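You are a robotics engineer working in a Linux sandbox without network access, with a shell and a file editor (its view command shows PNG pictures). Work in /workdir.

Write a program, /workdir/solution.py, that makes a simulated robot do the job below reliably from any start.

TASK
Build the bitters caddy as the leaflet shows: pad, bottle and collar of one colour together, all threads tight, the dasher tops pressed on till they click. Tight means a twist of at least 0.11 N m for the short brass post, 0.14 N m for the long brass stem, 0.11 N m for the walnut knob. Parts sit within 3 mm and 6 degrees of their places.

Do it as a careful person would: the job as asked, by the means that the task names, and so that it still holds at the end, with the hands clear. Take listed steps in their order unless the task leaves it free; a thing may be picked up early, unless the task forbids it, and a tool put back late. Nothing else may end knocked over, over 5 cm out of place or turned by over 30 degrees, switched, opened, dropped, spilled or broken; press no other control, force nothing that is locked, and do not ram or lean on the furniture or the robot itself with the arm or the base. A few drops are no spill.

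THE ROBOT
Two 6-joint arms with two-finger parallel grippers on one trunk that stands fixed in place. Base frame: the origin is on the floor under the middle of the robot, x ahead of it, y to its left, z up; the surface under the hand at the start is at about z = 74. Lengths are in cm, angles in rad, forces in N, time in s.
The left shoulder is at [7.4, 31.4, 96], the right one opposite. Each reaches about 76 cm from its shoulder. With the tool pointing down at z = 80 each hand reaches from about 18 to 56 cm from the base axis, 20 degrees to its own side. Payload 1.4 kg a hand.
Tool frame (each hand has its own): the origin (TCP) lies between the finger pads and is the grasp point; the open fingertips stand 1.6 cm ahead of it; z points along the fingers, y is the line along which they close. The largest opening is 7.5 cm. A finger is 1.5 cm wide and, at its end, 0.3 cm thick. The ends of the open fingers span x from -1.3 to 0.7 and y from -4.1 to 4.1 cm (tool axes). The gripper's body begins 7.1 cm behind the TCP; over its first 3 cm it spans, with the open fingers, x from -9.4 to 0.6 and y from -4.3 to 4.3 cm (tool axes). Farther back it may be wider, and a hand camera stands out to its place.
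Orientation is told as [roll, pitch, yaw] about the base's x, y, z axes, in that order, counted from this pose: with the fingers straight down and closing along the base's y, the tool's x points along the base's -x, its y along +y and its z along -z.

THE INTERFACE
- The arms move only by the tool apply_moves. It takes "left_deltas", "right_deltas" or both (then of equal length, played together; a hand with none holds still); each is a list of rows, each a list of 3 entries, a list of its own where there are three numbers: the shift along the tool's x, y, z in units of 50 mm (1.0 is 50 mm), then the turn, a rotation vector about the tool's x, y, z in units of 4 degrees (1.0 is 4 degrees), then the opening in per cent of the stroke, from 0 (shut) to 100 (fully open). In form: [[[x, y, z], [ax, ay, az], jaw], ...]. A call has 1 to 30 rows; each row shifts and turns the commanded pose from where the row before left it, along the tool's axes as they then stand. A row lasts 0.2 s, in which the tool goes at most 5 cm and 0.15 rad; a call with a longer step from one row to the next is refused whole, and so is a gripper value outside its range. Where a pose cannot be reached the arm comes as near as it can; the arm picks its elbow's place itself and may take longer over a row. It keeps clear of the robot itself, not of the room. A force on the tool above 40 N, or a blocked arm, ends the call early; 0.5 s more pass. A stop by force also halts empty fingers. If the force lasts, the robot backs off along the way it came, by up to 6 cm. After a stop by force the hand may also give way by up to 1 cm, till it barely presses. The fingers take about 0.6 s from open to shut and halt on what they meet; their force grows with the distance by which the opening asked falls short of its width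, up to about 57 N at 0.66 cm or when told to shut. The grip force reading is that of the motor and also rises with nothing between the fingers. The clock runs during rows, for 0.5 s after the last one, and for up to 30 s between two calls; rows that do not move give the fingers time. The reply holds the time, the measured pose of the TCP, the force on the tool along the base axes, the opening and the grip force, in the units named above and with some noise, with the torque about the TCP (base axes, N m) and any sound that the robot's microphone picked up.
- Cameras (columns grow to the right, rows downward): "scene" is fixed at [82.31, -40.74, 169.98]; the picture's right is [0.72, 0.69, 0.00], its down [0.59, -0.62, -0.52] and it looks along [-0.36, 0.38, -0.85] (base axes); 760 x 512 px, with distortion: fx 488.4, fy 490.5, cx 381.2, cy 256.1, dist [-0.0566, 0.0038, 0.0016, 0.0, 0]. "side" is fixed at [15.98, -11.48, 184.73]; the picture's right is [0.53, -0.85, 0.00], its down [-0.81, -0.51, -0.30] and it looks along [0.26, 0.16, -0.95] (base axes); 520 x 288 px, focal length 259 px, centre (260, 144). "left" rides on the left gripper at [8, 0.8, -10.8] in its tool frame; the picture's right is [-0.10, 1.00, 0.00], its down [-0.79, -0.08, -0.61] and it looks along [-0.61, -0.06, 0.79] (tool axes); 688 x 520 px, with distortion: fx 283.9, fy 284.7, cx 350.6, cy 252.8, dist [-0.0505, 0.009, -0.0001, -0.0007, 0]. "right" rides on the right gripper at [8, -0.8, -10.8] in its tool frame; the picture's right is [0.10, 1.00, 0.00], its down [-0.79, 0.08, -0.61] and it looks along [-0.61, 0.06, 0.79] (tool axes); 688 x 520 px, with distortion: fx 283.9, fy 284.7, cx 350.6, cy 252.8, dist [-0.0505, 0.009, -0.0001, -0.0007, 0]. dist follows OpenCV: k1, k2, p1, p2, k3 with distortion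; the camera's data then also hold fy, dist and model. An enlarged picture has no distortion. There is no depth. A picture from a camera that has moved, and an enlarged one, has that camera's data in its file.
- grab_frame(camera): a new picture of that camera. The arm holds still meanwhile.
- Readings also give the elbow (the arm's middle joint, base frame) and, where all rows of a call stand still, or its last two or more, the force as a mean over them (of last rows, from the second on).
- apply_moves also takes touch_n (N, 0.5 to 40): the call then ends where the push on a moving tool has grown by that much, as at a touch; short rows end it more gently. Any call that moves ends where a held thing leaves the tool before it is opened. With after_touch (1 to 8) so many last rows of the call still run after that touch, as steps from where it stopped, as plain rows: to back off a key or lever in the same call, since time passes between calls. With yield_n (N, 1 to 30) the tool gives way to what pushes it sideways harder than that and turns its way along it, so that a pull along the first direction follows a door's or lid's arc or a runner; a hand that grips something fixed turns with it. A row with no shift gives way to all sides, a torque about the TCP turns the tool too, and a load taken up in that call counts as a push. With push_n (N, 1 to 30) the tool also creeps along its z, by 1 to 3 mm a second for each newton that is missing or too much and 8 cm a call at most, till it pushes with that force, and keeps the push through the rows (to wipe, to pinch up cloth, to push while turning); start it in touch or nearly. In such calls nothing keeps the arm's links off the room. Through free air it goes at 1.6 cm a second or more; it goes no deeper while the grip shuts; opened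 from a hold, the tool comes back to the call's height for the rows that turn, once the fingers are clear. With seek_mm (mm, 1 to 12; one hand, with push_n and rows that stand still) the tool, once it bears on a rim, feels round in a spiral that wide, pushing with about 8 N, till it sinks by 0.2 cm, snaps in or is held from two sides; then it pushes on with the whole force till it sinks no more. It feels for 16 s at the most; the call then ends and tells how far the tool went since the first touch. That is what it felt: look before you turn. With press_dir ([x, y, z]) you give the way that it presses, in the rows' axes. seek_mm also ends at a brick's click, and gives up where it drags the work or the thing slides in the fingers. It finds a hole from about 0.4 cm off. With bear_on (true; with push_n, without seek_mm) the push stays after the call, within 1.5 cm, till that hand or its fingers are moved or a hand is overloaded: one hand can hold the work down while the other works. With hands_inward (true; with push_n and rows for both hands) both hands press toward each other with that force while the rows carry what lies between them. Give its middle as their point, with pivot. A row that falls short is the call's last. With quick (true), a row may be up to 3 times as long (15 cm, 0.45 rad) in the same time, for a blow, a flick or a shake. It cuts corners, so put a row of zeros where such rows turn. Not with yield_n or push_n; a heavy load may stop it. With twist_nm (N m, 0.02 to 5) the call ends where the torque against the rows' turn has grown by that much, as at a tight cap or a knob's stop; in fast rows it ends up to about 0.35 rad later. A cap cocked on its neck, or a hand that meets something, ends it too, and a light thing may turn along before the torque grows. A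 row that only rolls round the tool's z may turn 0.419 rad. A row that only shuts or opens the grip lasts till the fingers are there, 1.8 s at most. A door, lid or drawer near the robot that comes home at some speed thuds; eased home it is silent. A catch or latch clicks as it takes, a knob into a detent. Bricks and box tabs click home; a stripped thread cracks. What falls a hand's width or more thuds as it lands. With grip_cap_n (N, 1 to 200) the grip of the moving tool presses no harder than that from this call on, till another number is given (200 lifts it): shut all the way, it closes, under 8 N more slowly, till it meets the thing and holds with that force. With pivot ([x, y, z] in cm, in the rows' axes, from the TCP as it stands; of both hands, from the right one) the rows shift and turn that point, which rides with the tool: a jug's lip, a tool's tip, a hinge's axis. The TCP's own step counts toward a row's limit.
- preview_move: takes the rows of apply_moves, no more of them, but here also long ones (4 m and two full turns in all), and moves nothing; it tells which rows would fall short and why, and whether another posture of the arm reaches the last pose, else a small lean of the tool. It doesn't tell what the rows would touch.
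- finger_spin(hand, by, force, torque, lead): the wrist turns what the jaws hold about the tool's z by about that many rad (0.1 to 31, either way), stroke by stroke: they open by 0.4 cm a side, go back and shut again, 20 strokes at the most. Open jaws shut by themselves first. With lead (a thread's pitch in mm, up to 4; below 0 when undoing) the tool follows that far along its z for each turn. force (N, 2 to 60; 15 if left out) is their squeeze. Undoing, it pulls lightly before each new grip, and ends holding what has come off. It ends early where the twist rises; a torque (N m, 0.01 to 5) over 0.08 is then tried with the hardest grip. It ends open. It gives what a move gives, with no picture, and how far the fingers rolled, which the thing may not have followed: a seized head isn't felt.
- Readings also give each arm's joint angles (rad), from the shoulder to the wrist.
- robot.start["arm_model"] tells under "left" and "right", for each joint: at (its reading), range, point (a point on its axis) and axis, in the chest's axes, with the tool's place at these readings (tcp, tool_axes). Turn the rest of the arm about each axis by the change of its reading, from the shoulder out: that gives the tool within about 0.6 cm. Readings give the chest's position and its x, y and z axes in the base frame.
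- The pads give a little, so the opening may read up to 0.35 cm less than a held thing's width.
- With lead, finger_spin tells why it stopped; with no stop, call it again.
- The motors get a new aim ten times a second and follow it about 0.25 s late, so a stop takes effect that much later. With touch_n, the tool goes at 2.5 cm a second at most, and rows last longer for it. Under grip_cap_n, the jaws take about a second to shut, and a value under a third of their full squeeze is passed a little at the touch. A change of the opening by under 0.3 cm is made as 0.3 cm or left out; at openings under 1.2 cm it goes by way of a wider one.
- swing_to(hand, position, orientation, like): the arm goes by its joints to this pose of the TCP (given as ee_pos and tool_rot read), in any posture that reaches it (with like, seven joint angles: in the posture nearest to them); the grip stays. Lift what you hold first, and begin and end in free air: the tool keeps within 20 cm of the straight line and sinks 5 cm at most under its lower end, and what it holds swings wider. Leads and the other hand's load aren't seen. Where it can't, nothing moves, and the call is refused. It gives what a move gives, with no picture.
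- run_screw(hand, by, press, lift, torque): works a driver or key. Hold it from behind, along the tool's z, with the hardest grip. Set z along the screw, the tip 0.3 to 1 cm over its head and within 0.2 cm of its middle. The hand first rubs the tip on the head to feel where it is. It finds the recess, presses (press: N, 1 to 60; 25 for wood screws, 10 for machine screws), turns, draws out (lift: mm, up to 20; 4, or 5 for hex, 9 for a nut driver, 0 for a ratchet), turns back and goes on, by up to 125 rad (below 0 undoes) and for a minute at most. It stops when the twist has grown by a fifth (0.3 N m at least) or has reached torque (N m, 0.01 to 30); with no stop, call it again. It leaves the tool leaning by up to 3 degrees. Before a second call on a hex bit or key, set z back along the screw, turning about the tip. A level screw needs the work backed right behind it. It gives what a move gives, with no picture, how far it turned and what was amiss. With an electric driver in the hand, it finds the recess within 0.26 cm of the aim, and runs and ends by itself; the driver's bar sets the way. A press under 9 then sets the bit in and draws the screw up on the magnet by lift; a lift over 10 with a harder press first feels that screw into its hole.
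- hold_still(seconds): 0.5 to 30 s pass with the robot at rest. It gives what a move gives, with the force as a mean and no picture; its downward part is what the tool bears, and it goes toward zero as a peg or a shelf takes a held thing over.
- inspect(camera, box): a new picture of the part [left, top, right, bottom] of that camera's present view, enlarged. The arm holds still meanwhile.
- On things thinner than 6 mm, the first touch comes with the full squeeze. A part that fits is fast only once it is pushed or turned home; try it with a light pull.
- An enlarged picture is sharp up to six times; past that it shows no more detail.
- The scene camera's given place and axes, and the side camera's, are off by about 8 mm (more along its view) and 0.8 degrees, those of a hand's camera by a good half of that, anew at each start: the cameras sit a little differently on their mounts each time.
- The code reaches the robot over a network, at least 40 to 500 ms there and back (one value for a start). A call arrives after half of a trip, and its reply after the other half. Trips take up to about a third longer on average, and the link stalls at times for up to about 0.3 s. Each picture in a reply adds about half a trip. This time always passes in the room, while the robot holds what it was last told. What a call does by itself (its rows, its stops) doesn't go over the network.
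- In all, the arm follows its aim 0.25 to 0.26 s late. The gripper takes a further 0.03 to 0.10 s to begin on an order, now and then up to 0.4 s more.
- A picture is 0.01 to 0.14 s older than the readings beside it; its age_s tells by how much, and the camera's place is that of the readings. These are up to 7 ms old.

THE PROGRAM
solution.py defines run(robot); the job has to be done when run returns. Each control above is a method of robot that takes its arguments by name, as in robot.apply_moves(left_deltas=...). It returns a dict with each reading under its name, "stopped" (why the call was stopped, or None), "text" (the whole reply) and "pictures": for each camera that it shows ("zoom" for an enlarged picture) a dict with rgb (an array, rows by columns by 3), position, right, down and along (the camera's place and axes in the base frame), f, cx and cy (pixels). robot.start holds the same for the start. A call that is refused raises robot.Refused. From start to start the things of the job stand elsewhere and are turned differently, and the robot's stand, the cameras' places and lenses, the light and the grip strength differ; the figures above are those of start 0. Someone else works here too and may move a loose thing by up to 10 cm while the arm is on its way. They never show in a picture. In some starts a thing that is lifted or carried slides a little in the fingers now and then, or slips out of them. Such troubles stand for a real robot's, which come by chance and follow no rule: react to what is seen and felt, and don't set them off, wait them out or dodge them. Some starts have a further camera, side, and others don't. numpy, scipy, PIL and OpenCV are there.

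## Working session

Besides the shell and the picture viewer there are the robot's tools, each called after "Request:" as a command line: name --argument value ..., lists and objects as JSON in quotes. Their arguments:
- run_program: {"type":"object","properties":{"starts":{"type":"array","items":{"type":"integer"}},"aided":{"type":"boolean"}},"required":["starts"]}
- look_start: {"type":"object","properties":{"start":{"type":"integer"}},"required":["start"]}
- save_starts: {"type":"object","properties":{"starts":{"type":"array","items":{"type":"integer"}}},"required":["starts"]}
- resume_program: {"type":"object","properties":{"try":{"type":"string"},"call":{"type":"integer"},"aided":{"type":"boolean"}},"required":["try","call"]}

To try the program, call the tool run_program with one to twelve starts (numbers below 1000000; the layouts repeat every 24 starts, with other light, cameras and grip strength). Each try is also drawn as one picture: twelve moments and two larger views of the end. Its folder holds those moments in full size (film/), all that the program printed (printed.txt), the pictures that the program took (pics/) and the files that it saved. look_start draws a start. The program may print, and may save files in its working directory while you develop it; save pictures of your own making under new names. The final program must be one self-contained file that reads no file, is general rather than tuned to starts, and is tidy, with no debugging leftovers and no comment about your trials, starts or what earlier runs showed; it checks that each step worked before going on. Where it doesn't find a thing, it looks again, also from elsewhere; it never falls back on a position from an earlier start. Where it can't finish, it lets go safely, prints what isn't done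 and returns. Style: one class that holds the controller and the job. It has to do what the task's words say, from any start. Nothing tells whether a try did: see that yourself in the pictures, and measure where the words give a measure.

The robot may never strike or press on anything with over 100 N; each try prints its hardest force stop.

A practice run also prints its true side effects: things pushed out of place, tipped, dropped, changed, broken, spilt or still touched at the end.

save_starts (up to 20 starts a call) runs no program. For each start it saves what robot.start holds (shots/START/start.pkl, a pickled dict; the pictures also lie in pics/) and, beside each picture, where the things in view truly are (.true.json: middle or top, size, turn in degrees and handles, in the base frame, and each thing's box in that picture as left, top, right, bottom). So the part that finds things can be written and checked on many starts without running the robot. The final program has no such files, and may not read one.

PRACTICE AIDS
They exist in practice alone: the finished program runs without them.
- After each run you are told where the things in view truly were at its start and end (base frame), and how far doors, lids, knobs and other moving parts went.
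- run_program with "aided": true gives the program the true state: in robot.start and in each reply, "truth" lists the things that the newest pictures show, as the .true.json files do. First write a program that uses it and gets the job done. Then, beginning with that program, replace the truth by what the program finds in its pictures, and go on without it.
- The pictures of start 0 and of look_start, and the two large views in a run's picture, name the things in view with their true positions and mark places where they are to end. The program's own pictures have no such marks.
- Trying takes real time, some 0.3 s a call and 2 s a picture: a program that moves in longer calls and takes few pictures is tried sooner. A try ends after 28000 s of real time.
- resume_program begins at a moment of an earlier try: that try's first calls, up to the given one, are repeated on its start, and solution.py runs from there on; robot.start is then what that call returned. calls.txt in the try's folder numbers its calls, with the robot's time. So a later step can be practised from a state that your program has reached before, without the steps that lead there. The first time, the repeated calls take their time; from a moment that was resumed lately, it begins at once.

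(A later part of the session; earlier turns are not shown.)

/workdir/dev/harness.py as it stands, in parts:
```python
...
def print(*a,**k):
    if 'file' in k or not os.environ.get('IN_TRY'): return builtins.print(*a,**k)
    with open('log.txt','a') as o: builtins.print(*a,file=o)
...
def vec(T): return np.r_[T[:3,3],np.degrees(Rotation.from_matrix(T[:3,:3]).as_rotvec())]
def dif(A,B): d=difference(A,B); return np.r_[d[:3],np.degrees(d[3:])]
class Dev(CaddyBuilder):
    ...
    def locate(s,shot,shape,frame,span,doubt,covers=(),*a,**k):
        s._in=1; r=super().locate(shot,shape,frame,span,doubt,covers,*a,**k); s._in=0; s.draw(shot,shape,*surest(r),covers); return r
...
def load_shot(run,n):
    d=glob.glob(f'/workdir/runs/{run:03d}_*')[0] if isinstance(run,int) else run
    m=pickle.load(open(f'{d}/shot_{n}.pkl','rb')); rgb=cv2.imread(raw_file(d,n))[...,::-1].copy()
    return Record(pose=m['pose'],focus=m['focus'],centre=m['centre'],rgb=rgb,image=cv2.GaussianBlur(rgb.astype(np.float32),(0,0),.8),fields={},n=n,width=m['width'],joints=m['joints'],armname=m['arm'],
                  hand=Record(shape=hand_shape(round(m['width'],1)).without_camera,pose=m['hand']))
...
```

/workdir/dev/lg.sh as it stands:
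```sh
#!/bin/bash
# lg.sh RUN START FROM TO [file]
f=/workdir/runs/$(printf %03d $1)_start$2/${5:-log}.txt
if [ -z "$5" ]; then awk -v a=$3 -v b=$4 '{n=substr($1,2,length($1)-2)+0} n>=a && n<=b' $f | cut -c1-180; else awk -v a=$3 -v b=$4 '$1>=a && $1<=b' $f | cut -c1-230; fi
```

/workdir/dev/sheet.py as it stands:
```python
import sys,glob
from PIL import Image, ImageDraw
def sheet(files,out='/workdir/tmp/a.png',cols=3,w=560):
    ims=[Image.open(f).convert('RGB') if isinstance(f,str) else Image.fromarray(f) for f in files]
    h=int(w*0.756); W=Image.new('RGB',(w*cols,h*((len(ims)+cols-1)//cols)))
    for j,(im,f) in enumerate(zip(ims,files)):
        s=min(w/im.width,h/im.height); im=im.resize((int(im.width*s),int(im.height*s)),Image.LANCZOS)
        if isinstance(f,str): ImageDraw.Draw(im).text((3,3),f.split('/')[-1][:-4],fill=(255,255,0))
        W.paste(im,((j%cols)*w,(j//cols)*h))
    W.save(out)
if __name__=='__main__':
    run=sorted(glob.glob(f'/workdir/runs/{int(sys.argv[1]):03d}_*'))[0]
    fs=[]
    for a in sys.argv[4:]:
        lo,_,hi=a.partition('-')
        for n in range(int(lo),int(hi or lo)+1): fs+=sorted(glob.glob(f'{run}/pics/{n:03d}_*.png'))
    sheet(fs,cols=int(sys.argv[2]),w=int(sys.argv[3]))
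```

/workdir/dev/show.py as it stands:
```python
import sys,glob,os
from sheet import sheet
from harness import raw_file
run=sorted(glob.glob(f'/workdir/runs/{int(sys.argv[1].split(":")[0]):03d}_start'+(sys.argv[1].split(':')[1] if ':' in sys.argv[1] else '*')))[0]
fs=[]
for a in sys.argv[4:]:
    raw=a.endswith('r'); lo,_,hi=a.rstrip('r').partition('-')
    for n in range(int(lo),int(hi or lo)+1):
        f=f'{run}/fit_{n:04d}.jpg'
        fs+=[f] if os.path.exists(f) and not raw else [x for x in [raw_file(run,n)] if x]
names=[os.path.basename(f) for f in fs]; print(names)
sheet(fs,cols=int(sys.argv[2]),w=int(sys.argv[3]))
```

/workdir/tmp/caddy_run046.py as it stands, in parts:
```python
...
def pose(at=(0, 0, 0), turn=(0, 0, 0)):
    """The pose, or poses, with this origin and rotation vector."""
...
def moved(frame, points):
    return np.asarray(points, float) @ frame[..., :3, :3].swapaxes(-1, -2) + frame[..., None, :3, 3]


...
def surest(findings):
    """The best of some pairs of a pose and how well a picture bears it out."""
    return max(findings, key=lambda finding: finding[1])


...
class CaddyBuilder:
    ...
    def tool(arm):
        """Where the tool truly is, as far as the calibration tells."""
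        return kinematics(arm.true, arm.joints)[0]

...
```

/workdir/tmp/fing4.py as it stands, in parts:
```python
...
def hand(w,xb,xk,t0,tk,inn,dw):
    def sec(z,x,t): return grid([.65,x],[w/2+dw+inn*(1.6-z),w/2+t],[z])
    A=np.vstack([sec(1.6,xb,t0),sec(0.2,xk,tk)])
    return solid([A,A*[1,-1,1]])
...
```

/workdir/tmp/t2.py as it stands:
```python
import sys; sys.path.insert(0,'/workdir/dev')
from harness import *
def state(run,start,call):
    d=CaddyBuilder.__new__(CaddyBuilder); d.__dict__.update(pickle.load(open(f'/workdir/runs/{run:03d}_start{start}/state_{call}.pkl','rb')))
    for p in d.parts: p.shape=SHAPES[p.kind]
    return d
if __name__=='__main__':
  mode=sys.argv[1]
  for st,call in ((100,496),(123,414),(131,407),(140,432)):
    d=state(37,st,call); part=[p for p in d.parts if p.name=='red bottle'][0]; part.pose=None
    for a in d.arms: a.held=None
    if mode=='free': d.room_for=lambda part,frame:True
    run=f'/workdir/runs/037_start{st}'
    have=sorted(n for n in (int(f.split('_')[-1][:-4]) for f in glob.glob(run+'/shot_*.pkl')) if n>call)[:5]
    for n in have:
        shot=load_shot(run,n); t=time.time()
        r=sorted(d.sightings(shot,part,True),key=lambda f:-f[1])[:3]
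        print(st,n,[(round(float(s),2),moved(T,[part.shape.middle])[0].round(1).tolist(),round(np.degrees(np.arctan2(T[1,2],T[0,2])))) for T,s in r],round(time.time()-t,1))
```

```bash
cd /workdir; dev/lg.sh 46 185 412 436 trace; cd dev; python3 show.py 46:185 3 620 411 415 419 425 428 436
```

```text
412 apply l 2 t 917.5 [37.94, 11.58, 99.21] [-0.005, -0.126, -0.555] w 2.81 0.1 F [-5.71, 2.3, -2.99] [-0.03, -0.06, 0.07] head pan, tilt: [0.152, 0.979]
413 apply l 9 t 920.0 [32.49, 18.42, 81.81] [-0.011, -0.016, -0.752] w 2.81 0.1 F [0.8, -2.1, 0.0] [-0.01, 0.02, 0.1] head pan, tilt: [0.152, 0.979]
414 apply l 14 t 923.4 [32.38, 18.5, 81.44] [-0.012, -0.009, -0.756] w 2.81 0.1 F [1.5, -2.5, -0.3] [-0.02, -0.01, 0.04] head pan, tilt: [0.152, 0.979]
416 apply l 2 t 925.0 [32.29, 18.38, 81.37] [-0.01, -0.007, -0.756] w 2.81 0.1 F [1.1, 0.6, 1.8] [0.03, 0.02, -0.05] head pan, tilt: [0.152, 0.979]
417 apply l 14 t 928.4 [32.03, 18.58, 81.36] [-0.01, 0.003, -0.759] w 2.81 0.0 F [0.2, 1.3, -0.3] [0.0, 0.03, -0.01] head pan, tilt: [0.152, 0.979]
418 apply l 14 t 931.8 [32.3, 18.42, 81.37] [-0.014, -0.001, -0.756] w 2.81 0.2 F [0.0, -0.1, -0.6] [0.0, -0.01, -0.02] head pan, tilt: [0.152, 0.979]
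420 apply l 3 t 933.5 [32.09, 18.54, 79.93] [-0.012, 0.003, -0.759] w 2.81 0.0 F [0.3, 0.3, 1.3] [-0.03, 0.04, 0.04] head pan, tilt: [0.152, 0.979]
421 apply l 7 t 935.5 [32.03, 18.46, 77.08] [-0.012, 0.003, -0.761] w 2.81 0.1 F [0.8, 0.0, 2.3] [0.01, 0.07, 0.02] head pan, tilt: [0.152, 0.979]
422 apply l 14 t 938.9 [32.06, 18.51, 77.11] [-0.012, 0.005, -0.754] w 2.81 0.0 F [-3.6, 1.6, -0.5] [-0.01, -0.05, 0.01] head pan, tilt: [0.152, 0.979]
423 apply l 2 t 940.1 [32.02, 18.59, 77.16] [-0.01, 0.01, -0.754] w 1.69 52.8 F [-2.68, 1.16, 0.49] [0.03, 0.05, 0.02] head pan, tilt: [0.152, 0.979]
424 apply l 10 t 942.8 [32.07, 18.59, 81.51] [-0.014, 0.019, -0.756] w 1.69 53.3 F [-0.2, 0.1, -3.9] [0.02, 0.04, 0.04] head pan, tilt: [0.152, 0.979]
426 apply l 26 t 950.0 [29.76, 29.65, 80.66] [-0.016, 0.134, 1.258] w 1.69 53.5 F [3.1, -0.7, -2.2] [0.0, 0.01, -0.1] head pan, tilt: [0.152, 0.979]
427 apply l 14 t 953.4 [29.86, 29.54, 80.61] [-0.018, 0.134, 1.264] w 1.69 52.5 F [-2.2, -0.2, -0.7] [-0.07, 0.03, 0.02] head pan, tilt: [0.152, 0.979]
429 apply l 7 t 957.0 [30.26, 30.34, 81.28] [-0.037, 0.569, 1.264] w 1.69 53.1 F [-2.1, -0.8, 7.9] [0.69, -0.07, 0.04] head pan, tilt: [0.152, 0.979]
430 apply l 14 t 960.4 [30.23, 30.29, 81.29] [-0.046, 0.574, 1.256] w 1.69 52.9 F [-1.6, -0.3, 6.0] [0.71, -0.1, 0.06] head pan, tilt: [0.152, 0.979]
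431 apply l 14 t 963.8 [30.29, 30.16, 81.24] [-0.047, 0.58, 1.258] w 1.69 53.0 F [-1.2, 2.5, 10.5] [0.99, -0.1, 0.04] head pan, tilt: [0.152, 0.979]
432 apply l 14 t 967.2 [30.29, 30.02, 81.16] [-0.05, 0.58, 1.257] w 1.69 53.3 F [-3.2, 1.5, 14.1] [1.23, -0.21, 0.08] head pan, tilt: [0.152, 0.979]
433 apply l 10 t 969.9 [30.3, 30.03, 86.01] [-0.052, 0.578, 1.258] w 1.71 53.1 F [0.3, 0.1, -3.3] [-0.04, -0.05, 0.01] head pan, tilt: [0.152, 0.979]
434 apply l 10 t 972.5 [30.2, 30.05, 90.74] [-0.051, 0.581, 1.26] w 1.69 52.8 F [0.0, -0.8, -4.4] [-0.06, -0.03, 0.03] head pan, tilt: [0.152, 0.979]
435 apply l 10 t 975.1 [30.24, 30.05, 95.57] [-0.052, 0.58, 1.259] w 1.69 52.8 F [-1.2, 0.6, -4.0] [-0.05, -0.04, 0.05] head pan, tilt: [0.152, 0.979]
['462_zoom.png', 'fit_0415.jpg', 'fit_0419.jpg', 'fit_0425.jpg', 'fit_0428.jpg', 'fit_0436.jpg']
```

View /workdir/tmp/a.png

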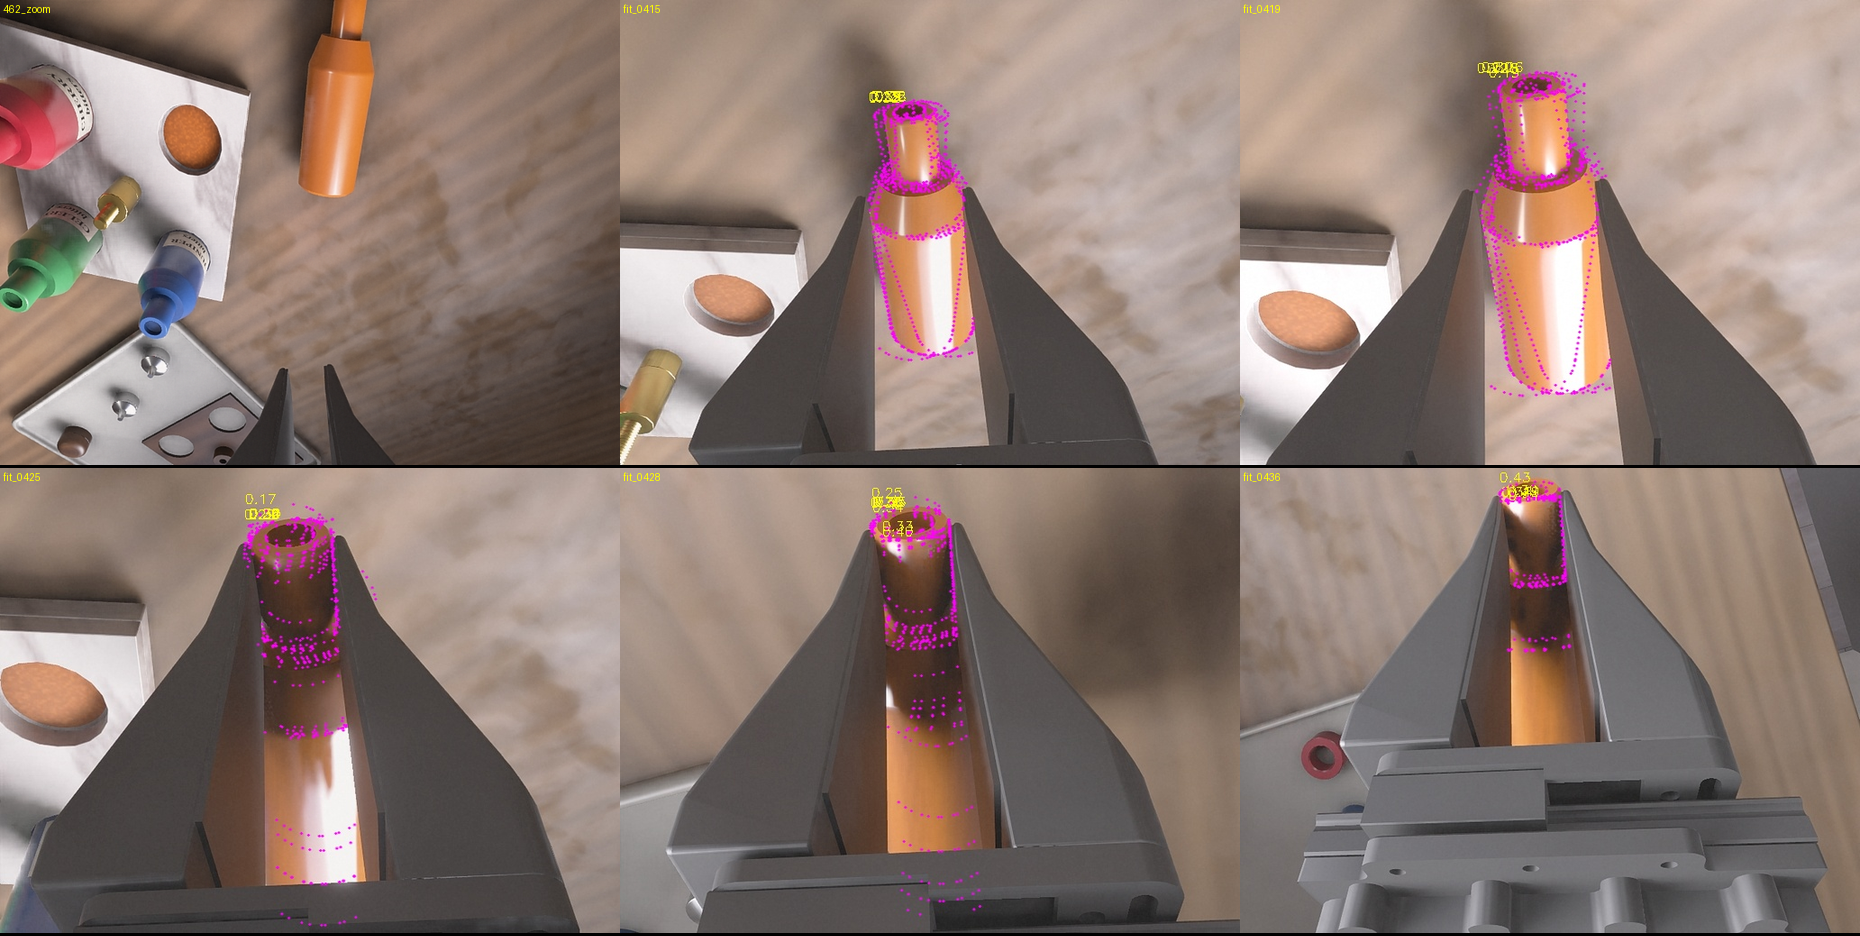

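```bash
cd /workdir; cat > tmp/t18.py <<'E'
import sys,re; sys.path.insert(0,'/workdir/tmp')
from t2 import *
R='/workdir/runs/046_start185'; d=state(46,185,432); arm=d.left; part=arm.held
# expected grasp: as picked
sh0=load_shot(R,425)
from numpy.linalg import inv
g425=pose([-10,-.1,.3],np.radians([-118.5,-.3,-135.]))
g0=pose(PAD,np.radians(7.38)*Y)@pose(-PAD)@g425; print(vec(g0))
for n in (425,428,436):
    shot=load_shot(R,n); tool=shot.hand.pose; expected=tool@g0; covers=[shot.hand]
    doubt=[.3,.04,.2,.006,.06,.006]
    for swing,span in [(0,.6)]+[(s,1.5) for s in (0,.15,-.15,.3,-.3,.5,-.5,-.8)]:
        start=tool@pose(PAD,swing*Y)@inv(tool@pose(PAD))@expected
        seen,share=surest(d.locate(shot,part.shape,start,span,doubt,covers,tool@pose(PAD),tool[:3,[0,2]].T))
        g=inv(tool)@seen
        print(n,swing,round(share/.55,2),'swing',round(dif(g0,g)[4],1),'neck shift',(moved(g,[9.6*Z])-moved(g0,[9.6*Z]))[0].round(2),'mid rise',round((moved(seen,[part.shape.middle])-moved(expected,[part.shape.middle]))[0,2],2))
E
python3 tmp/t18.py; dev/lg.sh 46 186 708 785 | grep -v "head pan"; dev/lg.sh 46 186 708 785 trace | cut -c1-150
```

```text
[ -10.02    -0.1      1.598 -126.935   -0.262 -127.086]
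425 0 0.56 swing 1.3 neck shift [-0.13 -0.03 -0.05] mid rise -0.04
425 0 0.57 swing 1.3 neck shift [-0.13 -0.03 -0.05] mid rise -0.04
425 0.15 0.49 swing 8.2 neck shift [-0.26 -0.04  0.19] mid rise -0.79
425 -0.15 0.64 swing -7.5 neck shift [-0.1  -0.04 -0.03] mid rise 0.57
425 0.3 0.41 swing 19.2 neck shift [ 0.01 -0.05  0.17] mid rise -1.54
425 -0.3 0.63 swing -16.2 neck shift [-0.17 -0.05 -0.01] mid rise 1.18
425 0.5 0.34 swing 29.5 neck shift [ 0.15 -0.04  0.31] mid rise -2.36
425 -0.5 0.57 swing -26.8 neck shift [ 0.38 -0.05 -0.46] mid rise 2.38
425 -0.8 0.34 swing -44.9 neck shift [-1.93 -0.02 -1.29] mid rise 4.23
428 0 0.69 swing -1.1 neck shift [-0.24 -0.04  0.32] mid rise -0.26
428 0 0.69 swing -1.0 neck shift [-0.24 -0.04  0.32] mid rise -0.27
428 0.15 0.64 swing 8.0 neck shift [-0.24 -0.05  0.16] mid rise -0.76
428 -0.15 0.69 swing -8.6 neck shift [ 0.03 -0.06 -0.25] mid rise 0.88
428 0.3 0.53 swing 16.6 neck shift [-0.01 -0.05  0.14] mid rise -1.31
428 -0.3 0.49 swing -13.5 neck shift [ 0.09 -0.01 -0.54] mid rise 1.53
428 0.5 0.27 swing 28.4 neck shift [ 0.18 -0.02  0.44] mid rise -2.33
428 -0.5 0.57 swing -28.3 neck shift [-0.42 -0.06 -0.32] mid rise 2.31
428 -0.8 0.2 swing -44.0 neck shift [-2.16 -0.03 -1.4 ] mid rise 4.16
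436 0 0.71 swing 0.6 neck shift [-0.21 -0.04  0.09] mid rise -0.23
436 0 0.73 swing 0.4 neck shift [-0.24 -0.04  0.13] mid rise -0.27
436 0.15 0.64 swing 10.0 neck shift [-0.28 -0.04  0.23] mid rise -0.92
436 -0.15 0.86 swing -8.4 neck shift [-0.22 -0.04  0.2 ] mid rise 0.25
436 0.3 0.57 swing 16.3 neck shift [-0.21 -0.05  0.17] mid rise -1.15
436 -0.3 0.73 swing -15.6 neck shift [ 0.1  -0.05 -0.54] mid rise 1.54
436 0.5 0.6 swing 28.3 neck shift [ 0.03 -0.05 -0.1 ] mid rise -1.3
436 -0.5 0.69 swing -28.9 neck shift [-0.27 -0.05 -0.45] mid rise 2.22
436 -0.8 0.35 swing -45.3 neck shift [-1.94 -0.03 -1.25] mid rise 3.17
[708]   hold [48.1 30.8 75.7] tilt 0 q [-0.03  1.03  1.19  0.93  1.57  0.  ]
[711]     saw red collar True 0.88 [-0.38 -0.32  0.6   0.22  0.34  0.41]
[711]     saw dasher False 0.72 [0. 0. 0. 0. 0. 0.]
[711]   hold [47.7 30.5 76.3] tilt 1 q [-0.02  1.01  1.21  0.94  1.57  0.02]
[715]     saw red collar True 0.83 [ 0.02 -0.01  0.03  0.23  0.12 -1.8 ]
[725] SETBACK the fingers rest on something beside the red collar
[725] ===== before regain t=1654 cpu=86
[726] install red collar
[727]   hold [47.7 30.5 76.3] tilt 1 q [ 0.05  0.96  1.3   0.9   1.57 -0.73]
[731]     saw red collar True 0.99 [-0.06  0.05 -0.02  0.84  0.28 -1.92]
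[731]   hold [47.7 30.5 76.3] tilt 2 q [ 0.06  0.96  1.31  0.9   1.59 -0.75]
[734]     saw red collar True 0.93 [ 0.05 -0.01  0.04  0.52  0.16 -1.43]
[744] SETBACK the fingers rest on something beside the red collar
[744] ===== before regain t=1704 cpu=87
[745] install red collar
[746]   hold [47.7 30.5 76.3] tilt 2 q [-0.09  0.94  1.33  0.89  1.6   0.91]
[750]     saw red collar True 0.87 [-0.04 -0.04 -0.12 -0.17 -0.26 -1.19]
[750]     saw dasher True 0.93 [-0.16  0.    0.28 -0.43  0.2  -0.01]
[750]   hold [47.7 30.5 76.2] tilt 2 q [-0.09  0.94  1.34  0.88  1.6   0.89]
[753]     saw red collar True 0.86 [ 0.01 -0.05  0.05 -1.3   0.78  0.33]
[763] SETBACK the fingers rest on something beside the red collar
[763] ===== before regain t=1756 cpu=88
[764] install red collar
[765]   hold [47.7 30.4 76.2] tilt 2 q [ 0.08  0.89  1.44  0.85  1.57 -1.29]
[769]     saw red collar True 0.89 [ 0.07  0.02  0.04 -0.17 -0.56 -2.56]
[769]     saw dasher True 0.88 [-0.03 -0.23 -0.12  0.23  0.26  0.01]
[769]   hold [47.8 30.4 76.3] tilt 1 q [ 0.08  0.87  1.46  0.83  1.57 -1.34]
[773]     saw red collar True 0.91 [-0.03  0.06 -0.01 -0.42 -0.64 -1.87]
[783] SETBACK TEST DROP red collar carry 0.52 at [42.7 17.9 83.4]
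[783] ===== before regain t=1803 cpu=89
708 apply l 2 t 1608.8 [44.04, 30.31, 98.11] [-0.009, -0.234, 0.061] w 4.32 0.1 F [-5.36, -0.79, -2.48] [0.0, -0.08, -0.04]
709 apply l 8 t 1611.4 [49.23, 31.2, 79.87] [-0.004, 0.004, 0.033] w 4.32 0.1 F [-8.9, -1.0, 1.0] [0.05, 0.04, 0.07]
710 apply l 14 t 1614.8 [49.1, 31.09, 79.78] [-0.003, 0.012, 0.03] w 4.32 0.1 F [1.5, 0.6, 0.3] [0.0, 0.0, 0.01]
712 apply l 2 t 1616.5 [48.26, 30.87, 79.78] [0.0, 0.037, 0.035] w 4.32 0.1 F [7.4, 1.5, -2.7] [-0.02, -0.09, -0.07]
713 apply l 14 t 1619.9 [48.46, 30.77, 79.86] [0.004, 0.024, 0.038] w 4.32 0.0 F [1.2, -0.1, 0.4] [0.01, 0.0, 0.01]
714 apply l 14 t 1623.3 [48.75, 30.74, 80.5] [0.0, 0.014, 0.04] w 4.32 0.1 F [0.7, 1.1, 0.0] [-0.01, 0.01, -0.01]
716 apply l 3 t 1624.9 [48.67, 30.72, 79.0] [0.005, 0.018, 0.007] w 4.32 0.0 F [-0.7, 0.0, 2.1] [-0.06, 0.07, 0.02]
717 apply l 6 t 1626.7 [48.76, 30.67, 76.76] [0.005, 0.016, 0.003] w 4.32 0.0 F [2.2, 1.0, 3.7] [-0.12, 0.06, 0.07]
718 apply l 14 t 1630.2 [48.9, 30.71, 76.79] [0.001, 0.01, 0.0] w 4.32 0.1 F [-3.6, 0.9, 2.5] [-0.09, -0.1, -0.02]
719 apply l 14 t 1633.6 [48.93, 30.72, 76.77] [0.005, 0.01, 0.007] w 4.32 0.0 F [2.0, -0.8, 2.9] [-0.07, 0.03, -0.04]
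720 apply l 14 t 1637.0 [48.93, 30.78, 76.76] [0.004, 0.014, 0.009] w 4.32 0.1 F [-2.2, -0.1, 3.6] [-0.01, -0.06, 0.02]
721 apply l 14 t 1640.5 [48.96, 30.8, 76.75] [0.004, 0.017, 0.007] w 4.32 0.1 F [1.6, -0.4, 4.6] [-0.06, 0.05, -0.02]
722 apply l 14 t 1643.9 [48.93, 30.73, 76.74] [0.004, 0.011, 0.007] w 4.32 0.0 F [-3.0, -0.3, 3.7] [-0.09, -0.09, 0.01]
723 apply l 14 t 1647.5 [48.9, 30.72, 76.73] [0.003, 0.016, 0.009] w 4.32 0.1 F [-10.1, 0.3, 5.0] [-0.04, -0.13, -0.02]
724 apply l 14 t 1651.0 [48.92, 30.7, 76.72] [-0.002, 0.014, 0.005] w 4.32 0.1 F [2.2, 1.1, 4.7] [-0.16, -0.04, -0.04]
725 apply l 14 t 1654.4 [48.94, 30.73, 76.74] [0.002, 0.019, 0.005] w 4.32 0.0 F [2.6, 0.0, 6.0] [-0.14, 0.04, -0.04]
726 apply l 10 t 1657.1 [48.64, 30.74, 80.33] [0.001, 0.04, 0.007] w 4.32 0.0 F [-2.7, -0.5, -2.3] [-0.05, -0.06, -0.01]
727 apply l 2 t 1658.1 [48.66, 30.74, 80.34] [0.001, 0.04, 0.007] w 4.32 0.1 F [-0.24, 0.01, -2.05] [-0.03, -0.09, -0.05]
728 apply l 11 t 1661.2 [47.94, 30.74, 78.69] [-0.024, 0.042, -0.778] w 4.32 0.1 F [-7.8, 0.4, -0.5] [0.01, -0.08, 0.0]
729 apply l 14 t 1664.6 [48.25, 30.79, 78.95] [-0.021, 0.037, -0.775] w 4.32 0.0 F [0.4, 0.4, -0.8] [-0.04, 0.0, 0.02]
730 apply l 14 t 1668.1 [48.56, 30.7, 79.93] [-0.014, 0.024, -0.782] w 4.32 0.0 F [-7.7, 0.2, -1.5] [-0.02, -0.05, -0.06]
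732 apply l 3 t 1669.9 [48.15, 30.74, 79.62] [-0.017, 0.041, -0.813] w 4.32 0.0 F [1.5, 0.9, -0.4] [-0.07, -0.06, 0.04]
733 apply l 14 t 1673.3 [48.64, 30.78, 80.15] [0.0, 0.031, -0.811] w 4.32 0.0 F [-1.0, -0.4, -0.3] [-0.02, 0.0, -0.01]
735 apply l 3 t 1674.8 [48.7, 30.7, 78.78] [0.0, 0.037, -0.841] w 4.32 0.1 F [-0.6, -0.1, 1.6] [-0.08, 0.04, 0.05]
736 apply l 6 t 1676.7 [48.64, 30.67, 76.77] [0.002, 0.037, -0.843] w 4.32 0.0 F [1.9, 0.6, 4.3] [-0.19, 0.09, 0.04]
737 apply l 14 t 1680.1 [48.79, 30.67, 76.81] [0.007, 0.038, -0.839] w 4.32 0.1 F [-1.5, 0.2, 0.5] [-0.03, -0.03, 0.03]
738 apply l 14 t 1683.5 [48.79, 30.71, 76.78] [0.007, 0.039, -0.841] w 4.32 0.0 F [-5.4, 0.3, 3.4] [-0.01, -0.02, -0.03]
739 apply l 14 t 1687.0 [48.82, 30.77, 76.76] [0.001, 0.038, -0.838] w 4.32 0.0 F [1.3, -0.3, 3.4] [-0.07, 0.11, 0.03]
740 apply l 14 t 1690.4 [48.8, 30.7, 76.79] [0.007, 0.035, -0.841] w 4.32 0.0 F [-3.1, 0.2, 3.4] [-0.05, 0.0, -0.03]
741 apply l 14 t 1693.8 [48.82, 30.72, 76.78] [0.003, 0.037, -0.841] w 4.32 0.1 F [0.6, 0.5, 4.7] [-0.13, 0.06, -0.01]
742 apply l 14 t 1697.3 [48.83, 30.73, 76.77] [0.005, 0.04, -0.84] w 4.32 0.0 F [-0.2, 0.0, 5.4] [-0.17, 0.02, -0.04]
743 apply l 14 t 1700.7 [48.82, 30.75, 76.78] [0.006, 0.036, -0.841] w 4.32 0.4 F [-0.5, 0.9, 4.4] [-0.14, -0.05, -0.01]
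744 apply l 14 t 1704.2 [48.81, 30.74, 76.75] [0.007, 0.038, -0.838] w 4.32 0.0 F [-1.9, -0.3, 5.9] [-0.13, 0.07, 0.0]
745 apply l 10 t 1706.8 [48.61, 30.72, 80.46] [-0.007, 0.049, -0.838] w 4.32 0.0 F [0.4, 0.2, -2.9] [0.0, -0.06, -0.02]
746 apply l 2 t 1707.8 [48.62, 30.72, 80.46] [-0.007, 0.049, -0.838] w 4.32 0.0 F [0.07, -0.1, -2.48] [0.02, -0.03, 0.03]
747 apply l 23 t 1713.4 [48.49, 30.67, 78.87] [0.049, 0.003, 0.995] w 4.32 0.0 F [0.9, -0.2, 0.1] [0.01, 0.07, -0.04]
748 apply l 14 t 1716.8 [48.65, 30.7, 79.13] [0.045, 0.002, 1.0] w 4.32 0.0 F [-0.4, -0.3, -0.6] [0.01, 0.0, 0.05]
749 apply l 14 t 1720.2 [48.79, 30.73, 80.09] [0.039, -0.007, 0.993] w 4.32 0.1 F [0.9, -0.2, 0.1] [-0.02, -0.02, -0.03]
751 apply l 2 t 1722.0 [48.48, 30.62, 79.66] [0.037, -0.007, 0.973] w 4.32 0.0 F [6.3, 0.8, -1.4] [0.0, 0.09, 0.06]
752 apply l 14 t 1725.4 [48.69, 30.71, 80.04] [0.033, -0.01, 0.97] w 4.32 0.0 F [1.7, 0.0, -1.0] [0.0, 0.0, -0.02]
754 apply l 3 t 1726.9 [48.79, 30.88, 78.82] [0.026, 0.007, 0.976] w 4.32 0.0 F [-6.9, -2.6, 2.1] [0.09, 0.02, 0.09]
755 apply l 6 t 1728.8 [48.73, 30.89, 76.73] [0.028, 0.014, 0.977] w 4.32 0.1 F [-0.5, -0.2, 4.4] [0.04, 0.0, -0.03]
756 apply l 14 t 1732.2 [48.79, 30.76, 76.75] [0.024, 0.017, 0.983] w 4.32 0.1 F [-3.4, -0.1, 2.0] [0.0, -0.08, 0.0]
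757 apply l 14 t 1735.6 [48.82, 30.81, 76.71] [0.021, 0.019, 0.979] w 4.32 0.1 F [-5.2, -0.3, 3.3] [0.01, -0.13, 0.03]
758 apply l 14 t 1739.1 [48.85, 30.7, 76.71] [0.026, 0.019, 0.977] w 4.32 0.1 F [1.4, 0.4, 4.1] [-0.11, -0.03, -0.02]
759 apply l 14 t 1742.5 [48.84, 30.69, 76.7] [0.021, 0.019, 0.979] w 4.3 0.0 F [-3.6, 0.0, 4.2] [-0.12, -0.06, -0.01]
760 apply l 14 t 1746.0 [48.85, 30.68, 76.7] [0.024, 0.016, 0.979] w 4.3 0.1 F [-7.4, 0.2, 4.0] [-0.06, -0.12, -0.04]
761 apply l 14 t 1749.4 [48.88, 30.7, 76.68] [0.028, 0.024, 0.977] w 4.32 0.0 F [-7.1, -0.2, 6.2] [-0.06, -0.13, -0.06]
762 apply l 14 t 1752.8 [48.88, 30.68, 76.68] [0.024, 0.021, 0.979] w 4.3 0.0 F [-2.3, 0.2, 5.9] [-0.07, -0.09, -0.01]
763 apply l 14 t 1756.3 [48.88, 30.71, 76.67] [0.023, 0.021, 0.981] w 4.3 0.1 F [-1.6, 0.2, 6.4] [-0.09, -0.13, 0.03]
764 apply l 10 t 1758.9 [48.85, 30.83, 80.08] [0.037, 0.026, 0.982] w 4.32 0.0 F [-1.4, 0.3, -3.2] [-0.07, -0.08, 0.0]
765 apply l 2 t 1759.9 [48.87, 30.83, 80.09] [0.037, 0.026, 0.982] w 4.32 0.0 F [-0.39, 0.19, -2.77] [-0.11, -0.08, 0.01]
766 apply l 30 t 1766.8 [48.43, 30.98, 78.81] [-0.037, 0.032, -1.37] w 4.32 0.1 F [7.2, -0.7, -2.4] [0.0, 0.03, 0.0]
767 apply l 14 t 1770.3 [48.46, 30.91, 78.89] [-0.04, 0.028, -1.37] w 4.32 0.1 F [1.0, -0.2, 0.2] [0.05, 0.09, 0.01]
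768 apply l 14 t 1773.7 [48.58, 30.68, 79.71] [-0.037, 0.017, -1.377] w 4.32 0.1 F [1.6, -0.6, -0.5] [-0.04, 0.01, -0.04]
770 apply l 3 t 1775.6 [48.55, 30.81, 80.0] [-0.024, 0.009, -1.424] w 4.32 0.1 F [6.4, -0.5, -0.8] [0.08, 0.03, 0.02]
771 apply l 14 t 1779.1 [48.68, 30.84, 80.1] [-0.022, 0.009, -1.426] w 4.32 0.0 F [2.5, 0.4, -0.2] [0.04, 0.0, 0.05]
772 apply l 14 t 1782.5 [48.59, 30.73, 80.22] [-0.025, 0.007, -1.419] w 4.32 0.1 F [-3.1, 0.1, 0.1] [0.0, -0.06, -0.02]
774 apply l 3 t 1784.1 [48.76, 30.82, 78.77] [-0.005, 0.0, -1.454] w 4.32 0.0 F [-3.9, -0.6, 2.7] [0.05, 0.09, 0.03]
775 apply l 6 t 1785.9 [48.67, 30.83, 76.42] [-0.005, 0.0, -1.454] w 4.32 0.0 F [0.9, -0.3, 1.8] [0.07, 0.06, 0.0]
776 apply l 14 t 1789.3 [48.82, 30.68, 76.48] [-0.007, -0.004, -1.454] w 4.32 0.1 F [1.1, -0.5, -0.1] [-0.01, -0.03, 0.0]
777 apply l 14 t 1792.8 [48.5, 30.76, 76.16] [-0.014, -0.003, -1.457] w 4.32 0.1 F [-3.3, 0.1, -0.1] [0.02, 0.0, 0.0]
778 apply l 2 t 1794.4 [48.51, 30.76, 76.16] [-0.012, -0.004, -1.457] w 3.18 25.8 F [-1.27, -0.46, -0.12] [-0.01, -0.06, -0.03]
779 apply l 10 t 1797.0 [48.65, 30.75, 80.61] [-0.018, -0.002, -1.456] w 3.18 24.9 F [0.3, 0.0, -3.0] [-0.01, -0.06, -0.01]
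780 apply l 6 t 1799.0 [43.78, 18.0, 85.2] [-0.028, 0.006, -1.475] w 3.18 26.0 F [1.1, -0.5, -0.9] [-0.14, -0.04, 0.01]
781 apply l 2 t 1800.2 [43.78, 17.98, 85.22] [-0.028, 0.006, -1.475] w 3.98 0.1 F [0.69, 0.15, -1.59] [-0.09, -0.08, -0.03]
782 apply l 4 t 1801.7 [44.18, 17.87, 87.92] [-0.014, -0.002, -1.475] w 3.98 0.0 F [-5.5, 2.2, -3.0] [-0.09, -0.05, 0.0]
783 apply l 2 t 1802.9 [44.25, 17.87, 88.01] [-0.012, -0.003, -1.475] w 0.0 40.9 F [-0.03, 0.3, -2.05] [-0.07, -0.05, -0.02]
784 apply l 2 t 1804.1 [44.28, 17.87, 88.02] [-0.01, -0.003, -1.475] w 1.2 0.0 F [1.99, -0.9, -1.6] [-0.06, 0.01, -0.02]
785 apply l 10 t 1806.8 [44.47, 17.77, 93.07] [-0.01, -0.005, -1.475] w 1.2 0.1 F [-1.2, 1.3, -2.0] [-0.02, -0.03, -0.02]
```

```bash
cd /workdir; python3 - <<'E'
import glob,re
for R in sorted(glob.glob('/workdir/runs/04[56]_start*')+glob.glob('/workdir/runs/03[6-9]_start*')):
    part=''
    for l in open(R+'/log.txt'):
        if ' install ' in l: part=l.split('install ')[1].strip()
        m=re.match(r'\[(\d+)\]\s+held ([\d.]+) \[(.*?)\] grasp \[(.*?)\]',l)
        if m:
            d=[float(x) for x in m[3].split()]
            if abs(d[4])>3.5 and not (R.endswith('185') and int(m[1])>430): print(R[-12:],m[1],part,m[2],d,m[4])
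E
```

```text
036_start165 587 green collar 0.96 [0.11, -0.02, 0.01, 0.12, 3.74, 0.01]    0.1   -0.     2.1  -88.3 -152.8    2.2
036_start168 626 red collar 0.9 [0.1, -0.05, 0.01, -0.0, -3.76, -0.01]   0.2  -0.    1.9 107.7 140.5   3.4
036_start171 124 brass post 0.67 [-0.0, 0.11, 0.98, -0.73, 9.67, -0.67]  -1.8   0.1   3.9 169.3  -0.1  58.9
038_start100 746 brass stem 0.83 [0.99, 0.12, 1.5, -0.63, 14.3, -0.52]  -3.    0.1   6.5 171.4  -0.2  52.2
038_start100 808 brass stem 0.79 [1.43, 0.02, 1.35, 0.07, 16.68, 0.09]   -2.5    0.     6.4 -173.2    0.1  -48.7
038_start102 794 brass stem 0.87 [1.12, 0.11, 1.24, -0.58, 13.76, -0.51]  -2.9   0.1   6.1 171.4  -0.3  52.9
038_start102 898 brass stem 0.84 [1.3, 0.07, 1.46, -0.14, 15.35, -0.11]  -2.6   0.1   6.5 172.4   0.1  50.8
038_start102 1582 knob 0.91 [0.21, -0.01, 0.05, 0.32, 4.46, -0.02]    0.2    0.     2.3  -45.4 -168.6    1.4
038_start113 521 orange bottle 0.69 [-0.43, -0.08, -1.07, 0.01, -7.56, 0.06] -10.2  -0.1   0.1 118.2   0.1 135.6
038_start113 540 orange bottle 0.68 [-0.15, -0.08, -0.77, 0.02, -5.35, 0.11] -10.1  -0.1   0.5 120.3   0.3 133.8
038_start113 1268 knob 0.92 [-0.03, 0.03, -0.14, 0.08, -4.99, 0.03]   0.1   0.    2.    0.2 175.2   0.4
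038_start123 637 brass stem 0.87 [1.33, -0.0, 1.32, 0.07, 16.96, 0.06]   -2.8   -0.     6.3 -173.    -0.2  -48.3
038_start123 1266 knob 0.85 [-0.04, 0.01, -0.19, 0.11, -4.83, -0.03]   0.    0.    2.   22.8 173.7   1.1
038_start131 528 orange bottle 0.76 [-0.04, 0.0, -1.29, 0.0, -8.83, -0.01]   -9.8    0.     0.1 -116.5    0.2 -137.2
038_start140 433 red bottle 0.75 [-0.21, -0.03, -1.21, 0.02, -6.83, 0.01]  -9.9  -0.    0.2 118.9  -0.1 135.1
038_start140 529 orange bottle 0.71 [-0.49, -0.01, -0.99, 0.01, -6.87, -0.09] -10.1  -0.    0.3 119.3   0.  134.5
039_start100 736 brass stem 0.76 [1.38, 0.09, 1.51, -0.34, 17.03, -0.27]  -2.7   0.1   6.5 173.3  -0.2  47.9
039_start100 791 brass stem 0.8 [1.37, 0.1, 1.52, -0.49, 17.14, -0.37]  -2.6   0.1   6.5 173.4  -0.2  47.8
039_start100 845 brass stem 0.73 [1.33, 0.04, 1.5, 0.03, 16.38, 0.04]  -2.7   0.    6.4 173.1   0.2  49.3
039_start100 915 brass stem 0.85 [1.5, 0.08, 1.71, -0.32, 17.76, -0.25]  -2.6   0.1   6.7 173.4  -0.1  47. 
039_start100 966 brass stem 0.78 [1.57, 0.06, 1.45, -0.19, 18.37, -0.13]  -2.5   0.1   6.5 173.5   0.   46. 
039_start100 1024 brass stem 0.83 [1.42, 0.1, 1.86, -0.44, 17.86, -0.34]  -2.6   0.1   6.8 173.5  -0.1  46.7
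039_start100 1084 brass stem 0.77 [1.51, 0.11, 1.71, -0.47, 18.8, -0.36]  -2.6   0.1   6.7 173.3   0.2  45.5
039_start100 1146 brass stem 0.85 [1.73, 0.09, 1.49, -0.39, 18.41, -0.29]  -2.3   0.1   6.5 173.6  -0.2  46. 
039_start102 448 red bottle 0.56 [-0.23, -0.04, -1.38, 0.02, -9.05, -0.02]  -9.8  -0.   -0.  116.7  -0.  137. 
039_start102 451 red bottle 0.74 [-0.12, -0.04, 0.72, 0.01, 4.26, 0.09]   -9.9   -0.1    0.7 -121.7   -0.  -132.5
039_start102 701 brass stem 0.89 [0.99, 0.16, 1.64, -0.89, 14.08, -0.79]  -2.9   0.2   6.4 170.7  -0.6  52.8
039_start102 756 brass stem 0.95 [1.0, 0.07, 1.55, -0.33, 13.76, -0.27]  -3.1   0.2   6.6 170.8  -0.5  53.1
039_start102 1441 knob 0.98 [0.08, 0.0, 0.04, -0.03, 4.19, -0.01]    0.     0.     2.1  -22.9 -175.     0.9
039_start104 487 orange bottle 0.66 [-0.44, 0.02, -0.67, 0.0, -5.21, -0.09]  -10.    -0.     0.6 -121.3   -0.  -132.9
039_start107 482 orange bottle 0.61 [-0.24, -0.02, -1.51, 0.01, -9.53, -0.07] -10.   -0.   -0.3 115.5  -0.1 137.8
039_start107 675 brass stem 0.86 [1.14, 0.15, 1.82, -0.85, 15.79, -0.74]  -2.9   0.2   6.8 172.   -0.4  50.4
039_start107 731 brass stem 0.89 [1.24, 0.11, 1.6, -0.63, 15.47, -0.58]  -2.7   0.2   6.5 171.9  -0.4  50.6
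039_start107 782 brass stem 0.77 [1.31, 0.11, 1.34, -0.47, 15.32, -0.39]  -2.7   0.1   6.4 171.9  -0.2  50.6
039_start107 841 brass stem 0.91 [1.18, 0.15, 1.63, -0.89, 15.23, -0.79]  -2.8   0.2   6.5 171.7  -0.4  50.9
039_start107 844 brass stem 0.74 [-1.31, -0.09, -1.37, 0.68, -15.12, 0.61]  -4.1   0.1   5.1 164.3   0.   73.4
039_start111 753 brass stem 0.91 [0.76, 0.12, 1.42, -0.59, 11.76, -0.54]  -3.3   0.2   6.3 170.2  -0.4  56.2
039_start140 454 red bottle 0.68 [-0.32, -0.01, -0.92, 0.01, -6.23, -0.05]   -9.9   -0.     0.4 -120.1    0.1 -134. 
045_start172 832 knob 0.85 [0.21, 0.02, -0.03, 0.04, 6.87, -0.01]    0.2    0.     2.2  -44.9 -167.6    2.5
046_start185 425 orange bottle 0.63 [-0.27, -0.09, -0.99, 0.01, -7.38, 0.1]  -10.    -0.1    0.3 -118.5   -0.3 -135. 
046_start185 428 orange bottle 0.73 [1.18, -0.01, -4.48, 0.04, -25.89, -0.07]   -8.8   -0.1   -4.2  -85.3   -0.4 -158.3
```

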